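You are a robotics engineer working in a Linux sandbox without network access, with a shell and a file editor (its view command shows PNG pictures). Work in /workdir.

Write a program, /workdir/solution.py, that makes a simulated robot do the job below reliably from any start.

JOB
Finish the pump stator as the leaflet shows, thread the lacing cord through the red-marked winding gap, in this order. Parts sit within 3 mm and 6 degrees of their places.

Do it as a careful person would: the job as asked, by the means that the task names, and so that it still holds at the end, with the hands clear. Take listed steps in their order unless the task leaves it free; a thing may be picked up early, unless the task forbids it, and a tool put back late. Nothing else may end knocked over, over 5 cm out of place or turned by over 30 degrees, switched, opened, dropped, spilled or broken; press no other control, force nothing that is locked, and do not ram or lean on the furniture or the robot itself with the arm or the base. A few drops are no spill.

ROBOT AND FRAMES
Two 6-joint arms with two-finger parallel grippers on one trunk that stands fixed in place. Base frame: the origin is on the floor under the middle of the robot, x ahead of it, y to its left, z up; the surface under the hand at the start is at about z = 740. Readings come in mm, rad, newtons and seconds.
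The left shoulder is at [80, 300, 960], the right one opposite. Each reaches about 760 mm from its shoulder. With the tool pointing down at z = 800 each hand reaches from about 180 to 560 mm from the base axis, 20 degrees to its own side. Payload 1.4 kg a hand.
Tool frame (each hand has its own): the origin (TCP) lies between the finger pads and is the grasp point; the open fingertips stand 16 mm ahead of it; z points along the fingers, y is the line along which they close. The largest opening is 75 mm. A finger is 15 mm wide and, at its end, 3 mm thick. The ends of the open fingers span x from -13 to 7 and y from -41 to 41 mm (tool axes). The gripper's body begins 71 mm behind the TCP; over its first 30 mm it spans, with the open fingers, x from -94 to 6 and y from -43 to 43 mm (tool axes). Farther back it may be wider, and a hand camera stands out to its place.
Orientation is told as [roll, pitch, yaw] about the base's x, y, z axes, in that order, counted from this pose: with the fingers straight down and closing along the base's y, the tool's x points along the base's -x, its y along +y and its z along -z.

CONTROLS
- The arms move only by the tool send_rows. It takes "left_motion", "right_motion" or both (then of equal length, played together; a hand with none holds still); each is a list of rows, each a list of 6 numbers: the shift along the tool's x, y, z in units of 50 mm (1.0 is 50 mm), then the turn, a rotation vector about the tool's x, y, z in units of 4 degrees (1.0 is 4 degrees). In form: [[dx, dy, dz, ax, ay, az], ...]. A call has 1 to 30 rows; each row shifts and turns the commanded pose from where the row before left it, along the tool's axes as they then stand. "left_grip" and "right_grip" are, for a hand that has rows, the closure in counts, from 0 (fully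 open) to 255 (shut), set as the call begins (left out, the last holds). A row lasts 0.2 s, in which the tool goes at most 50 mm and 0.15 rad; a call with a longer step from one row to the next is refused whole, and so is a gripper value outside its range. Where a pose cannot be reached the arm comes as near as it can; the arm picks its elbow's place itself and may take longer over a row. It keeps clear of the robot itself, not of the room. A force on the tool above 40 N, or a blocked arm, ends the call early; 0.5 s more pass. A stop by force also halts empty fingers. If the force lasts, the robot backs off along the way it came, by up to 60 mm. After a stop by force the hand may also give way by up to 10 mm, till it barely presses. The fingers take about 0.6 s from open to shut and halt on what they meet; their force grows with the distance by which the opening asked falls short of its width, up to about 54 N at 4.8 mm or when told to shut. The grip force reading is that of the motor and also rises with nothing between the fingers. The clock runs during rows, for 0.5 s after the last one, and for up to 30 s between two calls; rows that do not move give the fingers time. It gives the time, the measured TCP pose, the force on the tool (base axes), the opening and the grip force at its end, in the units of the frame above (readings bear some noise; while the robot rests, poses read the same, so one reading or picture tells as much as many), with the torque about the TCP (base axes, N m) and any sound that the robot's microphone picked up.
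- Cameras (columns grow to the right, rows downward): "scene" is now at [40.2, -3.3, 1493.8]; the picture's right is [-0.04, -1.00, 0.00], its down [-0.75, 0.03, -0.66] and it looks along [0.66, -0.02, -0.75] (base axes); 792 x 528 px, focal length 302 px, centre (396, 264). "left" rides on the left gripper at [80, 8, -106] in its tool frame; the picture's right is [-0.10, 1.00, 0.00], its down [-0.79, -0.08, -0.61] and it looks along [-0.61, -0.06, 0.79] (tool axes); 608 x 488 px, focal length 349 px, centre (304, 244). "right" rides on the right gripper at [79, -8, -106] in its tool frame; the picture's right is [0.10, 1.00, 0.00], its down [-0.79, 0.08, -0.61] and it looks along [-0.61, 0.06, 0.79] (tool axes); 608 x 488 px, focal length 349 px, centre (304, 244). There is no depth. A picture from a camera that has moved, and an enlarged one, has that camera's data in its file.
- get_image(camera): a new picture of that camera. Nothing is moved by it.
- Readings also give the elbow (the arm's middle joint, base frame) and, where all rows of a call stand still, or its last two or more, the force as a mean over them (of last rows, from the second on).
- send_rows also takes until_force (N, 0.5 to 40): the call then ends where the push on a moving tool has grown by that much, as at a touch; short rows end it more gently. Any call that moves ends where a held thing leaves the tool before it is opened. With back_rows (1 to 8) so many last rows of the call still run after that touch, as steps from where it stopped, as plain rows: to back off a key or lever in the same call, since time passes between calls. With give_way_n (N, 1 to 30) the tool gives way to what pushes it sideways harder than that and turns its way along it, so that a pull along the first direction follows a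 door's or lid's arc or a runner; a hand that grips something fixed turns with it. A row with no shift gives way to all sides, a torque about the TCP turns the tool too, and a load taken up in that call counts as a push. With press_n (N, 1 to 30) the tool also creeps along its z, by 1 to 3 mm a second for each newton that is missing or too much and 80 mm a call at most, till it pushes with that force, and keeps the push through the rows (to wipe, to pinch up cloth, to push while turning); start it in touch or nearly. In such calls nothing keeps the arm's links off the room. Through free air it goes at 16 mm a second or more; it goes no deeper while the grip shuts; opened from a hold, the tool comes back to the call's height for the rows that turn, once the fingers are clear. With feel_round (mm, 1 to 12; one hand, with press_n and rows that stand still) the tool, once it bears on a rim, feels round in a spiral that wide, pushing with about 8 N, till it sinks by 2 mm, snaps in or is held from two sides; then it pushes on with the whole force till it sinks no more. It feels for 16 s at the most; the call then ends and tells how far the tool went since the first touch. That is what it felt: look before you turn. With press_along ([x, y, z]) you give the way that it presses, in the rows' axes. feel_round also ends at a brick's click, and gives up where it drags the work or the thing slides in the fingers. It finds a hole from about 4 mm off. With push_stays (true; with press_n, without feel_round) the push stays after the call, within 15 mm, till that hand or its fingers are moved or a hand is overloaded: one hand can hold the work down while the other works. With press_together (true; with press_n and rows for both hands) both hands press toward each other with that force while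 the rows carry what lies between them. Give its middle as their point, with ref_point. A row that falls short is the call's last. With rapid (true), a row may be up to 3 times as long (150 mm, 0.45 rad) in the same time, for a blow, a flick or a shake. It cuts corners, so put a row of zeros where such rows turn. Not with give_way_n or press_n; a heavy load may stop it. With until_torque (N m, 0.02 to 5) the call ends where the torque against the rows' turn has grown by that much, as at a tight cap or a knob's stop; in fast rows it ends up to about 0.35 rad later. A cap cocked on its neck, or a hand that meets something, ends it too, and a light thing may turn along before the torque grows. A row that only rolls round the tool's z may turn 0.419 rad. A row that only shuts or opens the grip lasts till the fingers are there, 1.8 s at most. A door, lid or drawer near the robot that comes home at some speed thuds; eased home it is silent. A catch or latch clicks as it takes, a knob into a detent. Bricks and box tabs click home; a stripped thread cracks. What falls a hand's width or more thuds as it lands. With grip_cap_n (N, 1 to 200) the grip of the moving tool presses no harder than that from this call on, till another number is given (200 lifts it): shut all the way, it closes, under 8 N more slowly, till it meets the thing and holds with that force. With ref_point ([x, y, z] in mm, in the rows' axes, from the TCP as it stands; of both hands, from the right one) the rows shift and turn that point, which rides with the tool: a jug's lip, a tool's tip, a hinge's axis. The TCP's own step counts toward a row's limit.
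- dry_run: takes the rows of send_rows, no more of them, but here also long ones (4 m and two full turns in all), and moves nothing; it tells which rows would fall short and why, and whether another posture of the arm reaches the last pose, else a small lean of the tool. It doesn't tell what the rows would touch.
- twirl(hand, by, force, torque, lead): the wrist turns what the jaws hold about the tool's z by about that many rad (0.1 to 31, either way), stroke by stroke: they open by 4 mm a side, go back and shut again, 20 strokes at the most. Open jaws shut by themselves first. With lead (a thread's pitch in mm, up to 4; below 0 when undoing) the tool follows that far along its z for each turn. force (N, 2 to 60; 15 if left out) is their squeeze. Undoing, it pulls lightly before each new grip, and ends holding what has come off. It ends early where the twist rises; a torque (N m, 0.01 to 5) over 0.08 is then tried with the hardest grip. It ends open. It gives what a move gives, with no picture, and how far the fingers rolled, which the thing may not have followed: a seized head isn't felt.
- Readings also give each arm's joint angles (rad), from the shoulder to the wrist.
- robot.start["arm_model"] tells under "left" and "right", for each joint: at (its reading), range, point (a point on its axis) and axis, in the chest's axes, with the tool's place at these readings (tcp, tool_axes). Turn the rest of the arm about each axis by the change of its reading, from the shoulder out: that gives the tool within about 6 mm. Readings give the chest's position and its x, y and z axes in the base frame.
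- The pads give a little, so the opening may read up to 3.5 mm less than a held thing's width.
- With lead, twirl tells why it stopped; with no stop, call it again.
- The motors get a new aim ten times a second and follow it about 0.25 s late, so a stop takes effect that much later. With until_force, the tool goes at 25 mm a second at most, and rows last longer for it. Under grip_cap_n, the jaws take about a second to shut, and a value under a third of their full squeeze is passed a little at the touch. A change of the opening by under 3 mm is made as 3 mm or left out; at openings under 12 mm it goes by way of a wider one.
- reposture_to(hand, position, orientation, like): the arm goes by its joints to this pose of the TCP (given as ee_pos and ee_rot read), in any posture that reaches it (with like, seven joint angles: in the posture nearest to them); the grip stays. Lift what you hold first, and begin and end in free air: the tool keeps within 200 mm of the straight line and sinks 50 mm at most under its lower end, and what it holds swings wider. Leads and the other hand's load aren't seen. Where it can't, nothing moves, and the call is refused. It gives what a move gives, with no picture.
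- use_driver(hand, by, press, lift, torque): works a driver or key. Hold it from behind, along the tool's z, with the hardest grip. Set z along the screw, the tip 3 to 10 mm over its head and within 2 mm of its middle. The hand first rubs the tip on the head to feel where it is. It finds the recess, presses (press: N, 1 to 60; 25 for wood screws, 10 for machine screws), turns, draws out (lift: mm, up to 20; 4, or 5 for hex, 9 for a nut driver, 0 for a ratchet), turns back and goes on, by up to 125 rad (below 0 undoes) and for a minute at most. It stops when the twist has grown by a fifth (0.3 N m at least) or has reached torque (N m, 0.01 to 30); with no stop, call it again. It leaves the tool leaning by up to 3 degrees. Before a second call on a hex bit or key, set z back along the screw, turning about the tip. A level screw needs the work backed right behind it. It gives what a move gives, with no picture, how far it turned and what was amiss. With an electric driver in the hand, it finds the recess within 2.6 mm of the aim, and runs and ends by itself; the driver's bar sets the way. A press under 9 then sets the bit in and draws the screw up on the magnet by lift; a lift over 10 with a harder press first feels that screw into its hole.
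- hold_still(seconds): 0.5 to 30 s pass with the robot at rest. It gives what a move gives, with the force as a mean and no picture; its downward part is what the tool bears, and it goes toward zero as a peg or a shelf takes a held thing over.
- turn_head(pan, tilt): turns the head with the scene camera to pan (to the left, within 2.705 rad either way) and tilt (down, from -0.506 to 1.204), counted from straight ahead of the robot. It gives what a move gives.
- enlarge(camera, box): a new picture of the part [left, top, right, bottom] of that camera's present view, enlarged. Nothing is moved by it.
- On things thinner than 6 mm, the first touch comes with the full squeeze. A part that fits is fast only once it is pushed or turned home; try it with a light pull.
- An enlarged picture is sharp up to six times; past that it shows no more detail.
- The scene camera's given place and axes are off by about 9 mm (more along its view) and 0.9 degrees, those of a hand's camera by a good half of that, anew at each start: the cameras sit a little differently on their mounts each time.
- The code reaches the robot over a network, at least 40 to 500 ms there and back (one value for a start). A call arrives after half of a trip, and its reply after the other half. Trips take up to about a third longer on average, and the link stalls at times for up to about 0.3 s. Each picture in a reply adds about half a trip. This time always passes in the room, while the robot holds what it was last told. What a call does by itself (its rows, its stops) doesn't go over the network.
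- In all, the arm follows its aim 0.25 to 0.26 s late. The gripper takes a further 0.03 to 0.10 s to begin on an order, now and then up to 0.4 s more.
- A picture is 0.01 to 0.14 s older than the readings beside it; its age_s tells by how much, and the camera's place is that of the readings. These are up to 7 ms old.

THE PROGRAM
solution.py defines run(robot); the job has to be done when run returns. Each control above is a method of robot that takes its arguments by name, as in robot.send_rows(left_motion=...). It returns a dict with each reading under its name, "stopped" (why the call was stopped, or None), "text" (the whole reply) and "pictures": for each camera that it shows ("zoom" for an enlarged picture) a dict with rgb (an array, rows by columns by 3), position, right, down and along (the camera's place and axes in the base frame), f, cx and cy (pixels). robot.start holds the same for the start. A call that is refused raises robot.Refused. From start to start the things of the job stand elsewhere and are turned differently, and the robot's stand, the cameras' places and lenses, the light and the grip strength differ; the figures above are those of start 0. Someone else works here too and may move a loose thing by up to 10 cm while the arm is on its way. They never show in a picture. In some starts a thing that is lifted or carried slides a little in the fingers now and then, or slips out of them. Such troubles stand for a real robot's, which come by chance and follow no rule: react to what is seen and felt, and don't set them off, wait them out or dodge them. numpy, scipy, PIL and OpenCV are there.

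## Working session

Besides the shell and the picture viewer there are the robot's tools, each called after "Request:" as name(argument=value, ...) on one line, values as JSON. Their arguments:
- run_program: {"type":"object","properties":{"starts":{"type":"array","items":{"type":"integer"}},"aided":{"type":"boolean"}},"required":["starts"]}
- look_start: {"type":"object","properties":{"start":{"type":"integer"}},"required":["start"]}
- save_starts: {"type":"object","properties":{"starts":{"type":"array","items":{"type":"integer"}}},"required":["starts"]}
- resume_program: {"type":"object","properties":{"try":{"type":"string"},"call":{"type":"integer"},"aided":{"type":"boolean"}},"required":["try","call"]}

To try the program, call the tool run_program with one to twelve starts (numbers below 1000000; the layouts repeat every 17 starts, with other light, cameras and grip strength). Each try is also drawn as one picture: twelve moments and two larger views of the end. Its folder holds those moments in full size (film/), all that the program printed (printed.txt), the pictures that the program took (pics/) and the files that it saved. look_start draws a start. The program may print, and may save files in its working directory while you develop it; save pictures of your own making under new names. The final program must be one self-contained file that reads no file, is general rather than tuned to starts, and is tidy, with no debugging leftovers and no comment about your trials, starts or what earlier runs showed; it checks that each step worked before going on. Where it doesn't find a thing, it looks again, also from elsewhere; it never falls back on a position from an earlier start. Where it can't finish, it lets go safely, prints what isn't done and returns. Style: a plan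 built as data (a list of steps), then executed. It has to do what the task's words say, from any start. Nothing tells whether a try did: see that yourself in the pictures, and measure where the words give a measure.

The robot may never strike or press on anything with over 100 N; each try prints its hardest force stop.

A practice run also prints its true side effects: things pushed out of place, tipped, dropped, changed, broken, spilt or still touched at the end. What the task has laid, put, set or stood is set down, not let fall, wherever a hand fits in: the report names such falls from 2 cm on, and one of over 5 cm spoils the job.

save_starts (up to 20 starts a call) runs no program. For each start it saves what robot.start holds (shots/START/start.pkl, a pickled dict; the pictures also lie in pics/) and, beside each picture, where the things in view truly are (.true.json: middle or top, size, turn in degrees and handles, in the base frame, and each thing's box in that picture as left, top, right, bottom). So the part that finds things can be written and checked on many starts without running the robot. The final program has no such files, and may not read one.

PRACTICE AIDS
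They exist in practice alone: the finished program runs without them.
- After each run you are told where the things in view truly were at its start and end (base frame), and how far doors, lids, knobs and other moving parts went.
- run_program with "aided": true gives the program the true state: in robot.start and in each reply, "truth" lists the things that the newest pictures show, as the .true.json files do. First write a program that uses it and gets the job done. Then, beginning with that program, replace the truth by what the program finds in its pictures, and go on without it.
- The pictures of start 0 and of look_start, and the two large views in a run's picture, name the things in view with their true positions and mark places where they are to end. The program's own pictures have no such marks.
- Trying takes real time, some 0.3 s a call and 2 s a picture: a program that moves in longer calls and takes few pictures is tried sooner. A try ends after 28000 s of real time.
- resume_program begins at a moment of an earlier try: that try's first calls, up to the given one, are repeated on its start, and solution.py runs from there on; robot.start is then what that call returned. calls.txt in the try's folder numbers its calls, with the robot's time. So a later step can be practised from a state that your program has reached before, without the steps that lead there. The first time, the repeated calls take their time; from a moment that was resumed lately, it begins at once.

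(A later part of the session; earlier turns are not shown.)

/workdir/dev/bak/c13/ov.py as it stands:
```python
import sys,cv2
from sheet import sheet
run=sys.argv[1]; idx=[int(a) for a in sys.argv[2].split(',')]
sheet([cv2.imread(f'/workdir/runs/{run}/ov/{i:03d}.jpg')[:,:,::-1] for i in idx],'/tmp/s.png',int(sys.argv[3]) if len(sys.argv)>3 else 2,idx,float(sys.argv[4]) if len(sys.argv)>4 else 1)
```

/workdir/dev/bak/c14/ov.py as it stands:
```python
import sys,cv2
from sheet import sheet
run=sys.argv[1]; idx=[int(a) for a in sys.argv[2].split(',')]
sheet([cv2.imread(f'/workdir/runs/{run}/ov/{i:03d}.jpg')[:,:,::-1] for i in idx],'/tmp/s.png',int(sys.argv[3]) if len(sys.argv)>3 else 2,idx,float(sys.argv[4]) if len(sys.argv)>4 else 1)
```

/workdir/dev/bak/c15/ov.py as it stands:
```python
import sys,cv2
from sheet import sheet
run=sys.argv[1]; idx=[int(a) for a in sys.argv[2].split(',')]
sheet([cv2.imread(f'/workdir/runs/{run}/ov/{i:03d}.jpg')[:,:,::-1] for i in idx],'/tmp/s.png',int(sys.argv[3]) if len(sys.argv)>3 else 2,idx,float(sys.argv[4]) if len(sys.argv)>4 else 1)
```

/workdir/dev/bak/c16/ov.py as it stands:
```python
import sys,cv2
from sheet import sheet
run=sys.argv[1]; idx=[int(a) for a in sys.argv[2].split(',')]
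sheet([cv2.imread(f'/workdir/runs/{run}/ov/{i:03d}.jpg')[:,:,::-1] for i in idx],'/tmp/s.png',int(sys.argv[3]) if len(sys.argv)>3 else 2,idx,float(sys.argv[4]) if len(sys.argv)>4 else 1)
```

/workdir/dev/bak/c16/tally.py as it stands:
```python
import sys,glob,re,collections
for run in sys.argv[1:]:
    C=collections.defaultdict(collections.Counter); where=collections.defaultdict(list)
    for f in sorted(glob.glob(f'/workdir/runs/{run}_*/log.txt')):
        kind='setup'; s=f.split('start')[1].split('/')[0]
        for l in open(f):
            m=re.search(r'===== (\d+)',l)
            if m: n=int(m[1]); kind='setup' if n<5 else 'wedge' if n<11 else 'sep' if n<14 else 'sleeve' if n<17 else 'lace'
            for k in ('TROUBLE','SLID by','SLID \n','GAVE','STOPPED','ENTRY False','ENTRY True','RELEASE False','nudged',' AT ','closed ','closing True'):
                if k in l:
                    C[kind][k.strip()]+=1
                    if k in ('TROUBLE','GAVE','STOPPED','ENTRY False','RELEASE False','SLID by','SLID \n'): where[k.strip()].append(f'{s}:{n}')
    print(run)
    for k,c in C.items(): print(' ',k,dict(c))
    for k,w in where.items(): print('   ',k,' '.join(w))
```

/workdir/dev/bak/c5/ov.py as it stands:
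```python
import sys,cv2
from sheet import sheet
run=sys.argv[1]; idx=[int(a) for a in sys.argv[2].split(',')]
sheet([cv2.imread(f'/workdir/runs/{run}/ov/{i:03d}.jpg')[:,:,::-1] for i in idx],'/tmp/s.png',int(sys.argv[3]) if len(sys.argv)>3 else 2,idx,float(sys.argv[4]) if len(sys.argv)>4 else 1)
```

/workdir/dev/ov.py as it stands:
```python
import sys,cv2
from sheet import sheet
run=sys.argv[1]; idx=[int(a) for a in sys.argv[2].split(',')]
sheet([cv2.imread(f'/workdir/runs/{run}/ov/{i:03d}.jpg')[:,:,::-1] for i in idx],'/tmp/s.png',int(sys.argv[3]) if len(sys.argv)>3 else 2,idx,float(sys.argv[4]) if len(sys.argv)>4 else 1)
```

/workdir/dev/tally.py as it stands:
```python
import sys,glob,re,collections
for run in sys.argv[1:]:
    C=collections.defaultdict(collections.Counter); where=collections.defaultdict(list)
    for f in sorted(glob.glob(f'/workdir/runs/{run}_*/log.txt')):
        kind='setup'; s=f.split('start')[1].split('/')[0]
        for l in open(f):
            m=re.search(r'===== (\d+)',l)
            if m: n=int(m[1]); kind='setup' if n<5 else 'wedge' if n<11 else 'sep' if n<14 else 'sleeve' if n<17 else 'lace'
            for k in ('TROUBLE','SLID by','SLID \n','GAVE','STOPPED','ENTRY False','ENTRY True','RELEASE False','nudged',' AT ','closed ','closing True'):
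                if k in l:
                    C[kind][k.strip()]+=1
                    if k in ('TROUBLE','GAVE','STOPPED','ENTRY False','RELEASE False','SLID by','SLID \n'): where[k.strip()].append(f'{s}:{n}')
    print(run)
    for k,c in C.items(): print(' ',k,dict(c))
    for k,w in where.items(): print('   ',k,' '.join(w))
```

Request:
run_program(starts=[228,245,262,305,322,339,227,216,236,222,224,213], aided=true)

```text
start 228: the program ran to its end; ended at 1206 s after 709 calls; force stops 0; side effects: none; picture: runs/052_start228/film.png
truly, at the start (base frame, mm): slot wedge middle [446.0, 465.0, 779.0], turned -90.0 degrees; slot wedge middle [446.0, 429.0, 779.0], turned -90.0 degrees; slot wedge middle [446.0, 393.0, 779.0], turned -90.0 degrees; slot wedge middle [446.0, 357.0, 779.0], turned -90.0 degrees; slot wedge middle [446.0, 321.0, 779.0], turned -90.0 degrees; slot wedge middle [446.0, 285.0, 779.0], turned -90.0 degrees; phase separator middle [425.0, -100.0, 766.0], turned -90.0 degrees; phase separator middle [425.0, -148.0, 766.0], turned -90.0 degrees; phase separator middle [425.0, -196.0, 766.0], turned -90.0 degrees; red lead sleeve middle [425.0, -282.0, 782.0], turned -90.0 degrees; yellow lead sleeve middle [425.0, -319.0, 782.0], turned -90.0 degrees; blue lead sleeve middle [425.0, -245.0, 782.0], turned -90.0 degrees; lacing cord middle [400.0, 45.0, 773.0]; red-marked winding gap top [454.0, 104.0, 843.0], turned -45.0 degrees; lacing bodkin middle [419.0, -19.0, 755.0], turned -89.0 degrees; pump stator leaflet middle [764.0, 241.0, 873.0], turned -82.0 degrees
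truly, at the end (base frame, mm): slot wedge middle [532.0, 170.0, 813.0], turned -56.0 degrees; slot wedge middle [520.0, 182.0, 813.0], turned -34.0 degrees; slot wedge middle [539.0, 154.0, 813.0], turned -78.0 degrees; slot wedge middle [539.0, 136.0, 813.0], turned -101.0 degrees; slot wedge middle [532.0, 120.0, 813.0], turned -124.0 degrees; slot wedge middle [520.0, 108.0, 813.0], turned -146.0 degrees; phase separator middle [550.0, 167.0, 867.0], turned -68.0 degrees; phase separator middle [550.0, 123.0, 867.0], turned -113.0 degrees; phase separator middle [518.0, 90.0, 868.0], turned -157.0 degrees; red lead sleeve middle [520.0, 207.0, 896.0], turned 10.0 degrees; yellow lead sleeve middle [496.0, 211.0, 896.0], turned -75.0 degrees; blue lead sleeve middle [470.0, 206.0, 896.0], turned -20.0 degrees; lacing cord middle [421.0, 126.0, 822.0]; red-marked winding gap top [454.0, 104.0, 843.0], turned -45.0 degrees; yellow patch lead middle [400.0, 649.0, 743.0]; lacing bodkin middle [389.0, 214.0, 741.0], turned -120.0 degrees

start 245: the program ran to its end; ended at 1370 s after 824 calls; force stops 0; side effects: none; picture: runs/052_start245/film.png
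truly, at the start (base frame, mm): slot wedge middle [446.0, 465.0, 779.0], turned -90.0 degrees; slot wedge middle [446.0, 429.0, 779.0], turned -90.0 degrees; slot wedge middle [446.0, 393.0, 779.0], turned -90.0 degrees; slot wedge middle [446.0, 357.0, 779.0], turned -90.0 degrees; slot wedge middle [446.0, 321.0, 779.0], turned -90.0 degrees; slot wedge middle [446.0, 285.0, 779.0], turned -90.0 degrees; phase separator middle [425.0, -100.0, 766.0], turned -90.0 degrees; phase separator middle [425.0, -148.0, 766.0], turned -90.0 degrees; phase separator middle [425.0, -196.0, 766.0], turned -90.0 degrees; red lead sleeve middle [425.0, -282.0, 782.0], turned -90.0 degrees; yellow lead sleeve middle [425.0, -319.0, 782.0], turned -90.0 degrees; blue lead sleeve middle [425.0, -245.0, 782.0], turned -90.0 degrees; lacing cord middle [400.0, 45.0, 773.0]; red-marked winding gap top [454.0, 104.0, 843.0], turned -45.0 degrees; lacing bodkin middle [419.0, -19.0, 755.0], turned -89.0 degrees; pump stator leaflet middle [764.0, 241.0, 873.0], turned -82.0 degrees
truly, at the end (base frame, mm): slot wedge middle [532.0, 170.0, 813.0], turned -55.0 degrees; slot wedge middle [520.0, 182.0, 813.0], turned -37.0 degrees; slot wedge middle [539.0, 154.0, 813.0], turned -79.0 degrees; slot wedge middle [539.0, 136.0, 813.0], turned -100.0 degrees; slot wedge middle [532.0, 120.0, 813.0], turned -123.0 degrees; slot wedge middle [520.0, 108.0, 813.0], turned -146.0 degrees; phase separator middle [550.0, 168.0, 868.0], turned -68.0 degrees; phase separator middle [549.0, 122.0, 867.0], turned -112.0 degrees; phase separator middle [517.0, 90.0, 868.0], turned -158.0 degrees; red lead sleeve middle [520.0, 205.0, 896.0], turned -87.0 degrees; yellow lead sleeve middle [496.0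, 211.0, 896.0], turned -79.0 degrees; blue lead sleeve middle [470.0, 205.0, 896.0], turned -97.0 degrees; lacing cord middle [423.0, 120.0, 822.0]; red-marked winding gap top [454.0, 104.0, 843.0], turned -45.0 degrees; yellow patch lead middle [400.0, 649.0, 743.0]; lacing bodkin middle [378.0, 192.0, 741.0], turned -104.0 degrees

start 262: the program ran to its end; ended at 1236 s after 758 calls; force stops 0; side effects: none; picture: runs/052_start262/film.png
truly, at the start (base frame, mm): slot wedge middle [446.0, 465.0, 779.0], turned -90.0 degrees; slot wedge middle [446.0, 429.0, 779.0], turned -90.0 degrees; slot wedge middle [446.0, 393.0, 779.0], turned -90.0 degrees; slot wedge middle [446.0, 357.0, 779.0], turned -90.0 degrees; slot wedge middle [446.0, 321.0, 779.0], turned -90.0 degrees; slot wedge middle [446.0, 285.0, 779.0], turned -90.0 degrees; phase separator middle [425.0, -100.0, 766.0], turned -90.0 degrees; phase separator middle [425.0, -148.0, 766.0], turned -90.0 degrees; phase separator middle [425.0, -196.0, 766.0], turned -90.0 degrees; red lead sleeve middle [425.0, -282.0, 782.0], turned -90.0 degrees; yellow lead sleeve middle [425.0, -319.0, 782.0], turned -90.0 degrees; blue lead sleeve middle [425.0, -245.0, 782.0], turned -90.0 degrees; lacing cord middle [400.0, 45.0, 773.0]; red-marked winding gap top [454.0, 104.0, 843.0], turned -45.0 degrees; lacing bodkin middle [419.0, -19.0, 755.0], turned -89.0 degrees; pump stator leaflet middle [764.0, 241.0, 873.0], turned -82.0 degrees
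truly, at the end (base frame, mm): slot wedge middle [532.0, 170.0, 813.0], turned -56.0 degrees; slot wedge middle [520.0, 182.0, 813.0], turned -34.0 degrees; slot wedge middle [539.0, 154.0, 813.0], turned -79.0 degrees; slot wedge middle [539.0, 136.0, 813.0], turned -103.0 degrees; slot wedge middle [532.0, 120.0, 813.0], turned -126.0 degrees; slot wedge middle [519.0, 108.0, 813.0], turned -148.0 degrees; phase separator middle [549.0, 168.0, 868.0], turned -68.0 degrees; phase separator middle [549.0, 122.0, 868.0], turned -113.0 degrees; phase separator middle [518.0, 90.0, 868.0], turned -156.0 degrees; red lead sleeve middle [521.0, 206.0, 896.0], turned 15.0 degrees; yellow lead sleeve middle [496.0, 211.0, 896.0], turned -74.0 degrees; blue lead sleeve middle [470.0, 205.0, 896.0], turned -36.0 degrees; lacing cord middle [423.0, 126.0, 823.0]; red-marked winding gap top [454.0, 104.0, 843.0], turned -45.0 degrees; yellow patch lead middle [400.0, 649.0, 743.0]; lacing bodkin middle [382.0, 218.0, 741.0], turned -103.0 degrees

start 305: the program ran to its end; ended at 2646 s after 1060 calls; force stops 0; side effects: none; picture: runs/052_start305/film.png
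truly, at the start (base frame, mm): slot wedge middle [446.0, 465.0, 779.0], turned -90.0 degrees; slot wedge middle [446.0, 429.0, 779.0], turned -90.0 degrees; slot wedge middle [446.0, 393.0, 779.0], turned -90.0 degrees; slot wedge middle [446.0, 357.0, 779.0], turned -90.0 degrees; slot wedge middle [446.0, 321.0, 779.0], turned -90.0 degrees; slot wedge middle [446.0, 285.0, 779.0], turned -90.0 degrees; phase separator middle [425.0, -100.0, 766.0], turned -90.0 degrees; phase separator middle [425.0, -148.0, 766.0], turned -90.0 degrees; phase separator middle [425.0, -196.0, 766.0], turned -90.0 degrees; red lead sleeve middle [425.0, -282.0, 782.0], turned -90.0 degrees; yellow lead sleeve middle [425.0, -319.0, 782.0], turned -90.0 degrees; blue lead sleeve middle [425.0, -245.0, 782.0], turned -90.0 degrees; lacing cord middle [406.0, 47.0, 772.0]; red-marked winding gap top [454.0, 104.0, 843.0], turned -45.0 degrees; lacing bodkin middle [443.0, -6.0, 742.0], turned -90.0 degrees; blue patch lead middle [500.0, 649.0, 743.0]
truly, at the end (base frame, mm): slot wedge middle [533.0, 170.0, 813.0], turned -56.0 degrees; slot wedge middle [520.0, 182.0, 813.0], turned -34.0 degrees; slot wedge middle [538.0, 154.0, 813.0], turned -79.0 degrees; slot wedge middle [539.0, 136.0, 813.0], turned -101.0 degrees; slot wedge middle [520.0, 108.0, 813.0], turned -148.0 degrees; slot wedge middle [532.0, 120.0, 813.0], turned -125.0 degrees; phase separator middle [550.0, 168.0, 868.0], turned -67.0 degrees; phase separator middle [550.0, 121.0, 868.0], turned -113.0 degrees; phase separator middle [518.0, 89.0, 867.0], turned -157.0 degrees; red lead sleeve middle [521.0, 206.0, 896.0], turned 11.0 degrees; yellow lead sleeve middle [495.0, 210.0, 896.0], turned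 31.0 degrees; blue lead sleeve middle [471.0, 206.0, 896.0], turned -27.0 degrees; lacing cord middle [410.0, 43.0, 772.0]; red-marked winding gap top [454.0, 104.0, 843.0], turned -45.0 degrees; yellow patch lead middle [400.0, 649.0, 743.0]; blue patch lead middle [500.0, 649.0, 743.0]
gave up bodkin in the marked gap no grip takes it there

start 322: the program ran to its end; ended at 1435 s after 822 calls; force stops 0; side effects: none; picture: runs/052_start322/film.png
truly, at the start (base frame, mm): slot wedge middle [446.0, 465.0, 779.0], turned -90.0 degrees; slot wedge middle [446.0, 429.0, 779.0], turned -90.0 degrees; slot wedge middle [446.0, 393.0, 779.0], turned -90.0 degrees; slot wedge middle [446.0, 357.0, 779.0], turned -90.0 degrees; slot wedge middle [446.0, 321.0, 779.0], turned -90.0 degrees; slot wedge middle [446.0, 285.0, 779.0], turned -90.0 degrees; phase separator middle [425.0, -100.0, 766.0], turned -90.0 degrees; phase separator middle [425.0, -148.0, 766.0], turned -90.0 degrees; phase separator middle [425.0, -196.0, 766.0], turned -90.0 degrees; red lead sleeve middle [425.0, -282.0, 782.0], turned -90.0 degrees; yellow lead sleeve middle [425.0, -319.0, 782.0], turned -90.0 degrees; blue lead sleeve middle [425.0, -245.0, 782.0], turned -90.0 degrees; lacing cord middle [406.0, 47.0, 772.0]; red-marked winding gap top [454.0, 104.0, 843.0], turned -45.0 degrees; lacing bodkin middle [443.0, -6.0, 742.0], turned -90.0 degrees; blue patch lead middle [500.0, 649.0, 743.0]
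truly, at the end (base frame, mm): slot wedge middle [532.0, 170.0, 813.0], turned -56.0 degrees; slot wedge middle [520.0, 182.0, 813.0], turned -33.0 degrees; slot wedge middle [539.0, 153.0, 813.0], turned -79.0 degrees; slot wedge middle [539.0, 136.0, 813.0], turned -100.0 degrees; slot wedge middle [532.0, 120.0, 813.0], turned -121.0 degrees; slot wedge middle [520.0, 108.0, 813.0], turned -146.0 degrees; phase separator middle [550.0, 167.0, 868.0], turned -68.0 degrees; phase separator middle [550.0, 123.0, 868.0], turned -113.0 degrees; phase separator middle [518.0, 90.0, 868.0], turned -157.0 degrees; red lead sleeve middle [521.0, 206.0, 896.0], turned 11.0 degrees; yellow lead sleeve middle [495.0, 212.0, 896.0], turned 31.0 degrees; blue lead sleeve middle [470.0, 206.0, 896.0], turned -93.0 degrees; lacing cord middle [417.0, 129.0, 823.0]; red-marked winding gap top [454.0, 104.0, 843.0], turned -45.0 degrees; yellow patch lead middle [400.0, 649.0, 743.0]; lacing bodkin middle [383.0, 214.0, 741.0], turned -133.0 degrees

start 339: the program ran to its end; ended at 1475 s after 728 calls; force stops 0; side effects: none; picture: runs/052_start339/film.png
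truly, at the start (base frame, mm): slot wedge middle [446.0, 465.0, 779.0], turned -90.0 degrees; slot wedge middle [446.0, 429.0, 779.0], turned -90.0 degrees; slot wedge middle [446.0, 393.0, 779.0], turned -90.0 degrees; slot wedge middle [446.0, 357.0, 779.0], turned -90.0 degrees; slot wedge middle [446.0, 321.0, 779.0], turned -90.0 degrees; slot wedge middle [446.0, 285.0, 779.0], turned -90.0 degrees; phase separator middle [425.0, -100.0, 766.0], turned -90.0 degrees; phase separator middle [425.0, -148.0, 766.0], turned -90.0 degrees; phase separator middle [425.0, -196.0, 766.0], turned -90.0 degrees; red lead sleeve middle [425.0, -282.0, 782.0], turned -90.0 degrees; yellow lead sleeve middle [425.0, -319.0, 782.0], turned -90.0 degrees; blue lead sleeve middle [425.0, -245.0, 782.0], turned -90.0 degrees; lacing cord middle [406.0, 47.0, 772.0]; red-marked winding gap top [454.0, 104.0, 843.0], turned -45.0 degrees; lacing bodkin middle [443.0, -6.0, 742.0], turned -90.0 degrees; pump stator leaflet middle [758.0, 133.0, 873.0], turned -85.0 degrees
truly, at the end (base frame, mm): slot wedge middle [532.0, 170.0, 813.0], turned -57.0 degrees; slot wedge middle [520.0, 182.0, 813.0], turned -34.0 degrees; slot wedge middle [539.0, 154.0, 813.0], turned -80.0 degrees; slot wedge middle [539.0, 136.0, 813.0], turned -101.0 degrees; slot wedge middle [532.0, 121.0, 813.0], turned -124.0 degrees; slot wedge middle [519.0, 108.0, 813.0], turned -146.0 degrees; phase separator middle [550.0, 167.0, 868.0], turned -67.0 degrees; phase separator middle [549.0, 121.0, 868.0], turned -113.0 degrees; phase separator middle [519.0, 91.0, 868.0], turned -158.0 degrees; red lead sleeve middle [521.0, 206.0, 896.0], turned 16.0 degrees; yellow lead sleeve middle [495.0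, 212.0, 896.0], turned 16.0 degrees; blue lead sleeve middle [470.0, 206.0, 896.0], turned -40.0 degrees; lacing cord middle [416.0, 130.0, 823.0]; red-marked winding gap top [454.0, 104.0, 843.0], turned -45.0 degrees; yellow patch lead middle [400.0, 649.0, 743.0]; lacing bodkin middle [386.0, 214.0, 742.0], turned -134.0 degrees

start 227: the program ran to its end; ended at 1642 s after 823 calls; force stops 0; side effects: none; picture: runs/052_start227/film.png
truly, at the start (base frame, mm): slot wedge middle [496.0, 415.0, 779.0], turned -90.0 degrees; slot wedge middle [496.0, 379.0, 779.0], turned -90.0 degrees; slot wedge middle [496.0, 343.0, 779.0], turned -90.0 degrees; slot wedge middle [496.0, 307.0, 779.0], turned -90.0 degrees; slot wedge middle [496.0, 271.0, 779.0], turned -90.0 degrees; slot wedge middle [496.0, 235.0, 779.0], turned -90.0 degrees; phase separator middle [475.0, -150.0, 766.0], turned -90.0 degrees; phase separator middle [475.0, -198.0, 766.0], turned -90.0 degrees; phase separator middle [475.0, -246.0, 766.0], turned -90.0 degrees; red lead sleeve middle [475.0, -332.0, 782.0], turned -90.0 degrees; yellow lead sleeve middle [475.0, -369.0, 782.0], turned -90.0 degrees; blue lead sleeve middle [475.0, -295.0, 782.0], turned -90.0 degrees; lacing cord middle [451.0, -5.0, 772.0]; red-marked winding gap top [504.0, 54.0, 843.0], turned -45.0 degrees; yellow patch lead middle [450.0, 599.0, 743.0]; yellow plug middle [424.0, 710.0, 746.0], turned 0.0 degrees
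truly, at the end (base frame, mm): slot wedge middle [582.0, 120.0, 813.0], turned -57.0 degrees; slot wedge middle [589.0, 86.0, 813.0], turned -101.0 degrees; slot wedge middle [570.0, 58.0, 813.0], turned -146.0 degrees; slot wedge middle [570.0, 132.0, 813.0], turned -32.0 degrees; slot wedge middle [589.0, 104.0, 813.0], turned -79.0 degrees; slot wedge middle [582.0, 70.0, 813.0], turned -123.0 degrees; phase separator middle [601.0, 116.0, 868.0], turned -69.0 degrees; phase separator middle [599.0, 72.0, 868.0], turned -112.0 degrees; phase separator middle [567.0, 40.0, 868.0], turned -158.0 degrees; red lead sleeve middle [571.0, 156.0, 896.0], turned -80.0 degrees; yellow lead sleeve middle [544.0, 161.0, 896.0], turned -49.0 degrees; blue lead sleeve middle [520.0, 156.0, 896.0], turned 25.0 degrees; lacing cord middle [474.0, 76.0, 823.0]; red-marked winding gap top [504.0, 54.0, 843.0], turned -45.0 degrees; yellow patch lead middle [450.0, 599.0, 743.0]; yellow plug middle [424.0, 710.0, 746.0], turned 0.0 degrees

start 216: the program ran to its end; ended at 1397 s after 842 calls; force stops 0; side effects: none; picture: runs/052_start216/film.png
truly, at the start (base frame, mm): slot wedge middle [496.0, 415.0, 779.0], turned -90.0 degrees; slot wedge middle [496.0, 379.0, 779.0], turned -90.0 degrees; slot wedge middle [496.0, 343.0, 779.0], turned -90.0 degrees; slot wedge middle [496.0, 307.0, 779.0], turned -90.0 degrees; slot wedge middle [496.0, 271.0, 779.0], turned -90.0 degrees; slot wedge middle [496.0, 235.0, 779.0], turned -90.0 degrees; phase separator middle [475.0, -150.0, 766.0], turned -90.0 degrees; phase separator middle [475.0, -198.0, 766.0], turned -90.0 degrees; phase separator middle [475.0, -246.0, 766.0], turned -90.0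 degrees; red lead sleeve middle [475.0, -332.0, 782.0], turned -90.0 degrees; yellow lead sleeve middle [475.0, -369.0, 782.0], turned -90.0 degrees; blue lead sleeve middle [475.0, -295.0, 782.0], turned -90.0 degrees; lacing cord middle [452.0, -4.0, 772.0]; red-marked winding gap top [504.0, 54.0, 843.0], turned -45.0 degrees; yellow patch lead middle [450.0, 599.0, 743.0]; yellow plug middle [424.0, 710.0, 746.0], turned 0.0 degrees
truly, at the end (base frame, mm): slot wedge middle [582.0, 70.0, 813.0], turned -122.0 degrees; slot wedge middle [589.0, 103.0, 813.0], turned -79.0 degrees; slot wedge middle [570.0, 58.0, 813.0], turned -147.0 degrees; slot wedge middle [582.0, 120.0, 813.0], turned -55.0 degrees; slot wedge middle [589.0, 87.0, 813.0], turned -103.0 degrees; slot wedge middle [570.0, 132.0, 813.0], turned -34.0 degrees; phase separator middle [600.0, 118.0, 868.0], turned -67.0 degrees; phase separator middle [599.0, 72.0, 868.0], turned -113.0 degrees; phase separator middle [568.0, 41.0, 868.0], turned -157.0 degrees; red lead sleeve middle [571.0, 156.0, 896.0], turned -81.0 degrees; yellow lead sleeve middle [545.0, 162.0, 896.0], turned -57.0 degrees; blue lead sleeve middle [519.0, 155.0, 896.0], turned -63.0 degrees; lacing cord middle [473.0, 77.0, 823.0]; red-marked winding gap top [504.0, 54.0, 843.0], turned -45.0 degrees; yellow patch lead middle [450.0, 599.0, 743.0]; yellow plug middle [424.0, 710.0, 746.0], turned 0.0 degrees

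start 236: the program ran to its end; ended at 1276 s after 755 calls; force stops 0; side effects: none; picture: runs/052_start236/film.png
truly, at the start (base frame, mm): slot wedge middle [496.0, 365.0, 779.0], turned -90.0 degrees; slot wedge middle [496.0, 329.0, 779.0], turned -90.0 degrees; slot wedge middle [496.0, 293.0, 779.0], turned -90.0 degrees; slot wedge middle [496.0, 257.0, 779.0], turned -90.0 degrees; slot wedge middle [496.0, 221.0, 779.0], turned -90.0 degrees; slot wedge middle [496.0, 185.0, 779.0], turned -90.0 degrees; phase separator middle [475.0, -200.0, 766.0], turned -90.0 degrees; phase separator middle [475.0, -248.0, 766.0], turned -90.0 degrees; phase separator middle [475.0, -296.0, 766.0], turned -90.0 degrees; red lead sleeve middle [475.0, -382.0, 782.0], turned -90.0 degrees; yellow lead sleeve middle [475.0, -419.0, 782.0], turned -90.0 degrees; blue lead sleeve middle [475.0, -345.0, 782.0], turned -90.0 degrees; lacing cord middle [451.0, -55.0, 773.0]; red-marked winding gap top [504.0, 4.0, 843.0], turned -45.0 degrees; lacing bodkin middle [473.0, -118.0, 754.0], turned -88.0 degrees; yellow patch lead middle [450.0, 549.0, 743.0]
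truly, at the end (base frame, mm): slot wedge middle [589.0, 36.0, 813.0], turned -100.0 degrees; slot wedge middle [582.0, 70.0, 813.0], turned -57.0 degrees; slot wedge middle [582.0, 20.0, 813.0], turned -121.0 degrees; slot wedge middle [570.0, 8.0, 813.0], turned -143.0 degrees; slot wedge middle [589.0, 53.0, 813.0], turned -77.0 degrees; slot wedge middle [569.0, 82.0, 813.0], turned -33.0 degrees; phase separator middle [600.0, 67.0, 868.0], turned -68.0 degrees; phase separator middle [600.0, 23.0, 868.0], turned -113.0 degrees; phase separator middle [568.0, -9.0, 868.0], turned -157.0 degrees; red lead sleeve middle [571.0, 106.0, 896.0], turned -26.0 degrees; yellow lead sleeve middle [545.0, 112.0, 896.0], turned -30.0 degrees; blue lead sleeve middle [520.0, 106.0, 896.0], turned 20.0 degrees; lacing cord middle [473.0, 33.0, 823.0]; red-marked winding gap top [504.0, 4.0, 843.0], turned -45.0 degrees; yellow patch lead middle [450.0, 549.0, 743.0]; yellow plug middle [424.0, 660.0, 746.0], turned 0.0 degrees

start 222: the program ran to its end; ended at 1435 s after 816 calls; force stops 0; side effects: none; picture: runs/052_start222/film.png
truly, at the start (base frame, mm): slot wedge middle [496.0, 365.0, 779.0], turned -90.0 degrees; slot wedge middle [496.0, 329.0, 779.0], turned -90.0 degrees; slot wedge middle [496.0, 293.0, 779.0], turned -90.0 degrees; slot wedge middle [496.0, 257.0, 779.0], turned -90.0 degrees; slot wedge middle [496.0, 221.0, 779.0], turned -90.0 degrees; slot wedge middle [496.0, 185.0, 779.0], turned -90.0 degrees; phase separator middle [475.0, -200.0, 766.0], turned -90.0 degrees; phase separator middle [475.0, -248.0, 766.0], turned -90.0 degrees; phase separator middle [475.0, -296.0, 766.0], turned -90.0 degrees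; red lead sleeve middle [475.0, -382.0, 782.0], turned -90.0 degrees; yellow lead sleeve middle [475.0, -419.0, 782.0], turned -90.0 degrees; blue lead sleeve middle [475.0, -345.0, 782.0], turned -90.0 degrees; lacing cord middle [454.0, -55.0, 772.0]; red-marked winding gap top [504.0, 4.0, 843.0], turned -45.0 degrees; lacing bodkin middle [488.0, -113.0, 746.0], turned -91.0 degrees; yellow patch lead middle [450.0, 549.0, 743.0]
truly, at the end (base frame, mm): slot wedge middle [582.0, 20.0, 813.0], turned -125.0 degrees; slot wedge middle [589.0, 54.0, 813.0], turned -77.0 degrees; slot wedge middle [570.0, 8.0, 813.0], turned -148.0 degrees; slot wedge middle [582.0, 70.0, 813.0], turned -58.0 degrees; slot wedge middle [589.0, 36.0, 813.0], turned -100.0 degrees; slot wedge middle [570.0, 82.0, 813.0], turned -34.0 degrees; phase separator middle [600.0, 67.0, 868.0], turned -68.0 degrees; phase separator middle [600.0, 22.0, 868.0], turned -113.0 degrees; phase separator middle [568.0, -10.0, 868.0], turned -157.0 degrees; red lead sleeve middle [571.0, 106.0, 896.0], turned -26.0 degrees; yellow lead sleeve middle [545.0, 111.0, 896.0], turned 42.0 degrees; blue lead sleeve middle [520.0, 107.0, 896.0], turned -80.0 degrees; lacing cord middle [469.0, 36.0, 823.0]; red-marked winding gap top [504.0, 4.0, 843.0], turned -45.0 degrees; yellow patch lead middle [450.0, 549.0, 743.0]; yellow plug middle [424.0, 660.0, 746.0], turned 0.0 degrees

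start 224: the program ran to its end; ended at 1563 s after 878 calls; force stops 0; side effects: none; picture: runs/052_start224/film.png
truly, at the start (base frame, mm): slot wedge middle [546.0, 315.0, 779.0], turned -90.0 degrees; slot wedge middle [546.0, 279.0, 779.0], turned -90.0 degrees; slot wedge middle [546.0, 243.0, 779.0], turned -90.0 degrees; slot wedge middle [546.0, 207.0, 779.0], turned -90.0 degrees; slot wedge middle [546.0, 171.0, 779.0], turned -90.0 degrees; slot wedge middle [546.0, 135.0, 779.0], turned -90.0 degrees; phase separator middle [525.0, -250.0, 766.0], turned -90.0 degrees; phase separator middle [525.0, -298.0, 766.0], turned -90.0 degrees; phase separator middle [525.0, -346.0, 766.0], turned -90.0 degrees; red lead sleeve middle [525.0, -432.0, 782.0], turned -90.0 degrees; yellow lead sleeve middle [525.0, -469.0, 782.0], turned -90.0 degrees; lacing cord middle [503.0, -104.0, 772.0]; red-marked winding gap top [554.0, -46.0, 843.0], turned -45.0 degrees; lacing bodkin middle [539.0, -152.0, 746.0], turned -94.0 degrees; yellow patch lead middle [500.0, 499.0, 743.0]; blue patch lead middle [600.0, 499.0, 743.0]
truly, at the end (base frame, mm): slot wedge middle [639.0, 3.0, 813.0], turned -77.0 degrees; slot wedge middle [632.0, 20.0, 813.0], turned -55.0 degrees; slot wedge middle [632.0, -30.0, 813.0], turned -124.0 degrees; slot wedge middle [639.0, -14.0, 813.0], turned -101.0 degrees; slot wedge middle [619.0, -42.0, 813.0], turned -146.0 degrees; slot wedge middle [620.0, 32.0, 813.0], turned -35.0 degrees; phase separator middle [650.0, 16.0, 867.0], turned -69.0 degrees; phase separator middle [619.0, -59.0, 868.0], turned -157.0 degrees; phase separator middle [650.0, -27.0, 867.0], turned -113.0 degrees; red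 lead sleeve middle [620.0, 56.0, 896.0], turned -30.0 degrees; yellow lead sleeve middle [596.0, 61.0, 896.0], turned -57.0 degrees; blue lead sleeve middle [569.0, 56.0, 896.0], turned -71.0 degrees; lacing cord middle [519.0, -13.0, 823.0]; red-marked winding gap top [554.0, -46.0, 843.0], turned -45.0 degrees; yellow patch lead middle [500.0, 499.0, 743.0]; yellow plug middle [474.0, 610.0, 746.0], turned 0.0 degrees

start 213: the program ran to its end; ended at 1469 s after 766 calls; force stops 0; side effects: none; picture: runs/052_start213/film.png
truly, at the start (base frame, mm): slot wedge middle [496.0, 365.0, 779.0], turned -90.0 degrees; slot wedge middle [496.0, 329.0, 779.0], turned -90.0 degrees; slot wedge middle [496.0, 293.0, 779.0], turned -90.0 degrees; slot wedge middle [496.0, 257.0, 779.0], turned -90.0 degrees; slot wedge middle [496.0, 221.0, 779.0], turned -90.0 degrees; slot wedge middle [496.0, 185.0, 779.0], turned -90.0 degrees; phase separator middle [475.0, -200.0, 766.0], turned -90.0 degrees; phase separator middle [475.0, -248.0, 766.0], turned -90.0 degrees; phase separator middle [475.0, -296.0, 766.0], turned -90.0 degrees; red lead sleeve middle [475.0, -382.0, 782.0], turned -90.0 degrees; yellow lead sleeve middle [475.0, -419.0, 782.0], turned -90.0 degrees; blue lead sleeve middle [475.0, -345.0, 782.0], turned -90.0 degrees; lacing cord middle [452.0, -54.0, 772.0]; red-marked winding gap top [504.0, 4.0, 843.0], turned -45.0 degrees; lacing bodkin middle [474.0, -108.0, 755.0], turned -86.0 degrees; yellow patch lead middle [450.0, 549.0, 743.0]
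truly, at the end (base frame, mm): slot wedge middle [589.0, 36.0, 813.0], turned -102.0 degrees; slot wedge middle [589.0, 53.0, 813.0], turned -77.0 degrees; slot wedge middle [570.0, 8.0, 813.0], turned -146.0 degrees; slot wedge middle [582.0, 70.0, 813.0], turned -52.0 degrees; slot wedge middle [582.0, 20.0, 813.0], turned -123.0 degrees; slot wedge middle [570.0, 82.0, 813.0], turned -34.0 degrees; phase separator middle [600.0, 67.0, 868.0], turned -67.0 degrees; phase separator middle [600.0, 23.0, 868.0], turned -113.0 degrees; phase separator middle [567.0, -10.0, 868.0], turned -158.0 degrees; red lead sleeve middle [570.0, 106.0, 896.0], turned -29.0 degrees; yellow lead sleeve middle [545.0, 112.0, 896.0], turned 33.0 degrees; blue lead sleeve middle [519.0, 106.0, 896.0], turned 16.0 degrees; lacing cord middle [473.0, 33.0, 823.0]; red-marked winding gap top [504.0, 4.0, 843.0], turned -45.0 degrees; yellow patch lead middle [450.0, 549.0, 743.0]; yellow plug middle [424.0, 660.0, 746.0], turned 0.0 degrees
```

```bash
cd /workdir/runs; /workdir/dev/py /workdir/dev/tally.py 052; awk '/===== 17 /,0' 052_start305/log.txt | grep -E "^ *[0-9]+ c[0-9]+" | grep -vE "route|vantage|settle|lead |rests" | cut -c1-210 | head -70
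```

```text
052
  wedge {'closed': 80, 'AT': 144, 'ENTRY True': 72, 'closing True': 8, 'ENTRY False': 2}
  sep {'closed': 45, 'AT': 64, 'ENTRY True': 36, 'nudged': 8, 'SLID': 7, 'ENTRY False': 1, 'closing True': 9}
  sleeve {'closed': 36, 'AT': 101, 'ENTRY False': 10, 'ENTRY True': 36, 'SLID': 2}
  lace {'closed': 23, 'AT': 16, 'ENTRY True': 11, 'TROUBLE': 6, 'GAVE': 1}
    SLID 213:13 224:12 228:13 228:15 245:12 305:13 322:13 322:16 339:13
    ENTRY False 213:14 216:11 216:15 216:16 222:5 222:15 222:15 224:15 236:5 245:15 245:15 322:14 322:16
    TROUBLE 305:18 305:18 305:18 305:18 305:18 305:18
    GAVE 305:18
 1341 c572 t939 ===== 17 finding the bodkin cpu 196 MB 146 
 1341 c572 t939 CHECKPOINT 572 step 17 
 1353 c575 t950 lying lacing bodkin [((0.45), (0.63), ([ -55., -150.,  -89.]), ([ 0.01, -1.  , -0.  ])), ((0.3), (0.49), ([ -54., -151.,  -89.]), ([-0.01, -1.  , -0.  ])), ((0.26), (0.63), ([ -55., -151.,  -89.
 1393 c577 t957 study [(0, (0.78), (0.91), ([ -54.9, -154.4,  -93.4]), ([-0.01, -1.  ,  0.03])), (0, (0.63), (0.7), ([ -55.5, -154.3,  -92.3]), ([-1.  ,  0.  ,  0.05])), (0, (0.78), (0.91), ([ -54.9, -154.4,  -
 1413 c579 t973 study [((1.08), (0.68), (0.82), ([ -55.2, -154.3,  -92.7]), ([-0.01, -1.  , -0.  ])), ((1.08), (0.7), (0.87), ([ -55.4, -154.3,  -92.6]), ([ 0.01,  1.  , -0.  ])), ((0.93), (0.54), (0.55), ([ -5
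 1413 c579 t973 TRUTH lacing bodkin [ -52. -151.  -93.] t90 y-90 
 1413 c579 t973 ===== 18 bodkin in the marked gap cpu 215 MB 167 
 1413 c579 t973 CHECKPOINT 579 step 18 
 1591 c583 t1017 cord [ov308]
 1592 c583 t1017 tow 8 [32.75  0.07 -0.  ] right [ 0.07  0.33 -0.94] [ -59.05 -196.62  -89.5 ] 
 1604 c592 t1033 astride [ov309]
 1610 c594 t1035 pinched 0.00 [ov310]
 1615 c597 t1040 towed 0.00 [ov311]
 1625 c601 t1049 lying lacing bodkin [((0.36), (0.59), ([ -55., -150.,  -89.]), ([ 0., -1., -0.])), ((0.26), (0.48), ([ -54., -150.,  -89.]), ([ 0.01, -1.  , -0.  ])), ((0.22), (0.59), ([ -55., -150.,  -89.]), 
 1684 c603 t1058 study [(0, (0.67), (0.74), ([ -55.7, -154.1,  -92.4]), ([-0.02, -1.  ,  0.06])), (0, (0.51), (0.55), ([ -56.8, -153.7,  -89.3]), ([-1.  ,  0.01,  0.02])), (0, (0.67), (0.74), ([ -55.7, -154.1, 
 1705 c605 t1075 study [((0.97), (0.71), (0.86), ([ -55.5, -154.2,  -92.9]), ([-0.02, -1.  ,  0.  ])), ((0.97), (0.72), (0.87), ([ -55.5, -154.2,  -92.9]), ([0.02, 1.  , 0.  ])), ((0.8), (0.6), (0.69), ([ -56.4
 1705 c605 t1075 TRUTH lacing bodkin [ -53. -150.  -93.] t90 y-90 
 1779 c609 t1106 cord [ov318]
 1783 c609 t1106 tow 8 [36.5 -0.6  0. ] right [ 0.03  0.14 -0.99] [ -58.68 -202.31  -89.5 ] 
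 1796 c618 t1123 astride [ov319]
 1799 c620 t1124 pinched 0.00 [ov320]
 1804 c623 t1130 towed 0.00 [ov321]
 1815 c627 t1139 lying lacing bodkin [((0.38), (0.59), ([ -53., -152.,  -89.]), ([ 0.12, -0.99,  0.  ])), ((0.24), (0.41), ([ -52., -152.,  -89.]), ([ 0.12, -0.99,  0.  ])), ((0.17), (0.39), ([ -54., -158.,  -8
 1855 c629 t1146 study [(0, (0.65), (0.71), ([ -51.9, -151.1,  -92.8]), ([-0.04, -1.  , -0.01])), (0, (0.51), (0.54), ([ -52.7, -150.9,  -90.4]), ([-1.  , -0.  , -0.01])), (0, (0.65), (0.71), ([ -51.9, -151.1, 
 1876 c631 t1162 study [((0.95), (0.55), (0.73), ([ -52. , -150.9,  -92.7]), ([-0.04, -1.  , -0.01])), ((0.95), (0.66), (0.9), ([ -52. , -150.9,  -92.7]), ([ 0.04,  1.  , -0.01])), ((0.81), (0.46), (0.54), ([ -
 1876 c631 t1162 TRUTH lacing bodkin [ -51. -152.  -93.] t90 y-84 
 1936 c635 t1195 cord [ov328]
 1956 c639 t1212 cord [ov330]
 1966 c640 t1212 TROUBLE no finger reaches the lacing bodkin Traceback (most recent call last):
 1966 c640 t1212 CHECKPOINT 640 trouble 
 2025 c643 t1242 cord [ov333]
 2027 c643 t1242 tow 8 [79.67  9.35 -0.  ] left [ 0.57  0.06 -0.82] [ -71.32 -212.33  -73.5 ] 
 2035 c652 t1256 astride [ov334]
 2037 c654 t1258 pinched 0.60 [ov335]
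 2042 c657 t1266 towed 0.60 [ov336]
 2051 c662 t1278 lying lacing bodkin [((0.39), (0.59), ([ -53., -152.,  -89.]), ([ 0.12, -0.99, -0.  ])), ((0.27), (0.44), ([ -52., -152.,  -89.]), ([ 0.12, -0.99, -0.  ])), ((0.17), (0.44), ([ -54., -156.,  -8
 2067 c664 t1284 study [(0, (0.75), (0.91), ([ -53.1, -152. ,  -92.8]), ([-0.  , -1.  ,  0.01])), (0, (0.49), (0.53), ([ -54.4, -151.6,  -89.4]), ([-1.  ,  0.  ,  0.02])), (0, (0.75), (0.91), ([ -53.1, -152. , 
 2079 c666 t1300 study [((1.05), (0.64), (0.8), ([ -53. , -151.8,  -92.9]), ([ 0.  ,  1.  , -0.01])), ((1.05), (0.54), (0.66), ([ -53. , -151.8,  -92.9]), ([-0.  , -1.  , -0.01])), ((0.79), (0.44), (0.53), ([ -
 2079 c666 t1300 TRUTH lacing bodkin [ -51. -152.  -93.] t90 y-84 
 2106 c668 t1320 cord [ov343]
 2110 c668 t1320 tow 8 [65.85  7.18 -0.  ] right [ 0.34  0.04 -0.94] [ -67.46 -208.13  -73.5 ] 
 2118 c677 t1334 astride [ov344]
 2120 c679 t1337 pinched 0.00 [ov345]
 2125 c682 t1344 towed 0.20 [ov346]
 2132 c686 t1352 lying lacing bodkin [((0.39), (0.59), ([ -53., -152.,  -89.]), ([ 0.11, -0.99,  0.  ])), ((0.28), (0.43), ([ -52., -152.,  -89.]), ([ 0.12, -0.99, -0.  ])), ((0.18), (0.47), ([ -51., -169.,  -8
 2151 c688 t1359 study [(0, (0.75), (0.89), ([ -52.4, -151.1,  -94. ]), ([-0., -1., -0.])), (0, (0.52), (0.55), ([ -53.5, -151.3,  -91.1]), ([-1.,  0., -0.])), (0, (0.75), (0.89), ([ -52.4, -151.1,  -94. ]), ([
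 2164 c690 t1374 study [((1.05), (0.65), (0.65), ([ -52.6, -151.1,  -93. ]), ([ 0.  ,  1.  , -0.01])), ((1.05), (0.54), (0.53), ([ -52.6, -151.1,  -93. ]), ([-0.  , -1.  , -0.01])), ((0.81), (0.46), (0.54), ([ 
 2164 c690 t1374 TRUTH lacing bodkin [ -51. -152.  -93.] t90 y-84 
 2198 c694 t1408 cord [ov353]
 2198 c694 t1408 tow 8 [72.43  8.09 -0.  ] left [ 0.57  0.06 -0.82] [ -67.88 -211.58  -73.5 ] 
 2207 c702 t1422 astride [ov354]
 2209 c704 t1424 pinched 0.00 [ov355]
 2214 c707 t1432 towed 0.00 [ov356]
 2224 c712 t1445 lying lacing bodkin [((0.37), (0.57), ([ -53., -152.,  -89.]), ([ 0.11, -0.99,  0.  ])), ((0.24), (0.41), ([ -52., -152.,  -89.]), ([ 0.13, -0.99,  0.  ])), ((0.21), (0.46), ([ -53., -158.,  -8
 2237 c714 t1451 study [(0, (0.68), (0.77), ([ -53.4, -151.9,  -91.8]), ([-0.01, -1.  ,  0.02])), (0, (0.49), (0.53), ([ -54.3, -151.1,  -89.1]), ([-1., -0., -0.])), (0, (0.68), (0.77), ([ -53.4, -151.9,  -91.8
 2248 c716 t1465 study [((0.98), (0.64), (0.74), ([ -53.3, -151.5,  -92.8]), ([ 0.01,  1.  , -0.01])), ((0.98), (0.54), (0.6), ([ -53.3, -151.5,  -92.8]), ([-0.01, -1.  , -0.01])), ((0.79), (0.57), (0.63), ([ -
 2248 c716 t1465 TRUTH lacing bodkin [ -51. -152.  -93.] t90 y-84 
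 2272 c718 t1485 cord [ov363]
 2273 c718 t1485 tow 8 [71.36  8.07 -0.  ] right [ 0.34  0.   -0.94] [ -70.7  -208.31  -73.5 ] 
 2281 c726 t1498 astride [ov364]
 2283 c728 t1500 pinched 0.00 [ov365]
 2287 c731 t1507 towed 0.00 [ov366]
 2293 c735 t1516 lying lacing bodkin [((0.37), (0.58), ([ -53., -151.,  -89.]), ([ 0.11, -0.99, -0.  ])), ((0.26), (0.43), ([ -52., -151.,  -89.]), ([ 0.12, -0.99, -0.  ])), ((0.18), (0.39), ([ -54., -158.,  -8
 2308 c737 t1524 study [(0, (0.71), (0.77), ([ -53.3, -155.9,  -92.9]), ([-0.02, -1.  ,  0.02])), (0, (0.48), (0.52), ([ -54.7, -154.9,  -87.6]), ([-1.  ,  0.  ,  0.01])), (0, (0.71), (0.77), ([ -53.3, -155.9, 
 2319 c739 t1537 study [((1.01), (0.67), (0.83), ([ -53.3, -155.8,  -92.7]), ([ 0.03,  1.  , -0.01])), ((1.01), (0.57), (0.7), ([ -53.3, -155.8,  -92.7]), ([-0.03, -1.  , -0.01])), ((0.78), (0.48), (0.54), ([ -
 2319 c739 t1537 TRUTH lacing bodkin [ -51. -152.  -93.] t90 y-84 
 2339 c740 t1537 TROUBLE no grip takes it there Traceback (most recent call last):
 2339 c740 t1537 CHECKPOINT 740 trouble 
 2366 c743 t1578 cord [ov374]
 2380 c746 t1594 cord [ov376]
```

```bash
cd /workdir/dev; ./py ov.py 052_start305 308,309,310,311,318,319,320,321,343,344,345,346 4 0.75; for s in 052_start322 052_start339 050_start186; do awk '/===== 17 /,/===== 19/' ../runs/$s/log.txt | grep -E "rests|study|TRUTH|chain|tow|closed" | cut -c1-150 | head -9; done;  awk '/===== 17 /,0' ../runs/052_start305/log.txt | grep rests | cut -c1-150 | head -12
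```

```text
 1636 c675 t1091 rests 0.89 147 [ 2.7  -3.47  1.77 -0.03 -0.12  0.3 ] [ov397]
 1685 c675 t1091 study [(0, (0.83), (0.9), ([ -54.2, -154.5,  -93.3]), ([-0.04, -1.  ,  0.03])), (0, (0.62), (0.7), ([ -55.3, -154.1,  -90.2]), ([-1. 
 1698 c677 t1106 rests 0.75 161 [ 1.98  1.19  1.12 -0.06 -0.19  0.45] [ov399]
 1707 c677 t1106 study [((1.12), (0.68), (0.83), ([ -54.4, -154.6,  -92.6]), ([-0.04, -1.  , -0.  ])), ((1.12), (0.71), (0.87), ([ -54.5, -154.6,  -92
 1707 c677 t1106 TRUTH lacing bodkin [ -52. -151.  -93.] t90 y-90 
 1907 c680 t1147 rests 0.78 160 [ 0.19  3.79  1.28 -0.16 -0.08  0.2 ] [ov401]
 1910 c680 t1147 tow 8 [32.67  0.18 -0.  ] right [ 0.06  0.13 -0.99] [ -59.34 -196.65  -89.5 ] 
 1931 c695 t1171 towed 0.00 [ov405]
 1946 c701 t1186 rests 0.81 135 [-2.1   0.25  0.88 -0.17 -0.07  0.31] [ov407]
 1477 c580 t1091 rests 0.89 147 [-0.53 -4.29  2.7  -0.02 -0.07  0.04] [ov325]
 1511 c580 t1091 study [(0, (0.73), (0.79), ([ -54.5, -154.5,  -93.1]), ([-0.03, -1.  ,  0.04])), (0, (0.47), (0.67), ([ -55.7, -154. ,  -90.1]), ([-1
 1524 c582 t1107 rests 0.68 155 [ 1.64  1.34  2.   -0.19 -0.14  0.47] [ov327]
 1537 c582 t1107 study [((1.03), (0.8), (0.88), ([ -54.4, -154.8,  -94.8]), ([-0.03, -1.  , -0.  ])), ((1.03), (0.8), (0.88), ([ -54.4, -154.8,  -94.8
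 1537 c582 t1107 TRUTH lacing bodkin [ -52. -151.  -93.] t90 y-90 
 1713 c585 t1150 rests 0.83 150 [ 0.9   4.13  1.25 -0.02 -0.04  0.24] [ov329]
 1716 c585 t1150 tow 8 [33.09  0.17 -0.  ] right [ 0.1   0.33 -0.94] [ -58.35 -197.5   -89.5 ] 
 1744 c600 t1177 towed 0.60 [ov333]
 1764 c606 t1194 rests 0.73 131 [-0.02 -0.07  2.03 -0.07 -0.    0.21] [ov335]
 2137 c724 t1342 rests 0.82 108 [ 0.99 -1.84  0.24  0.   -0.04 -0.09] [ov502]
 2154 c724 t1342 study [(0, (0.56), (0.64), ([ -55.2, -155.1,  -93.3]), ([-0.  , -1.  ,  0.05])), (0, (0.63), (0.67), ([ -56.2, -155.5,  -91.6]), ([-1
 2163 c726 t1353 rests 0.77 180 [ 1.46  0.74  1.23 -0.03 -0.34  0.29] [ov504]
 2179 c726 t1353 study [((0.92), (0.71), (0.78), ([ -55.5, -155.8,  -94.5]), ([-1.  ,  0.01,  0.  ])), ((0.85), (0.7), (0.94), ([ -55.1, -155.7,  -95.
 2179 c726 t1353 TRUTH lacing bodkin [ -52. -151.  -93.] t90 y-90 
 2356 c730 t1398 rests 0.84 152 [ 1.57  4.76  0.87 -0.06 -0.07  0.07] [ov506]
 2359 c730 t1398 tow 8 [32.93  0.14 -0.  ] right [ 0.04  0.13 -0.99] [ -59.4  -198.83  -89.5 ] 
 2378 c745 t1426 towed 0.00 [ov510]
 2397 c754 t1452 rests 0.90 149 [-2.62 -4.43  1.21 -0.01 -0.01 -0.2 ] [ov513]
 1359 c577 t957 rests 0.90 146 [-3.35 -2.51  2.4  -0.02 -0.14  0.2 ] [ov303]
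 1404 c579 t973 rests 0.76 166 [ 2.17  0.81  2.22 -0.15 -0.25  0.59] [ov305]
 1590 c583 t1017 rests 0.75 132 [ 1.33  4.35  2.17 -0.04 -0.01  0.33] [ov307]
 1637 c603 t1058 rests 0.86 143 [-1.55 -4.46  1.9  -0.02 -0.06  0.08] [ov313]
 1696 c605 t1075 rests 0.80 184 [ 1.71  1.18  3.5  -0.2  -0.26  0.41] [ov315]
 1777 c609 t1106 rests 0.80 155 [ 1.13  4.3   1.42 -0.24  0.03  0.3 ] [ov317]
 1824 c629 t1146 rests 0.71 125 [ 0.94  0.56  0.29  0.   -0.04  0.35] [ov323]
 1867 c631 t1162 rests 0.82 169 [ 0.33 -2.31  0.28 -0.03  0.02  0.29] [ov325]
 1935 c635 t1195 rests 0.78 129 [-1.7  -4.69  2.23 -0.01 -0.04  0.18] [ov327]
 1956 c639 t1212 rests 0.71 141 [ 0.81  3.01  2.36 -0.03 -0.03  0.23] [ov329]
 2024 c643 t1242 rests 0.81 135 [-0.56 -2.9   2.35 -0.01 -0.02  0.26] [ov332]
 2056 c664 t1284 rests 0.86 154 [ 0.21  3.68  0.32 -0.04 -0.09  0.41] [ov338]
```

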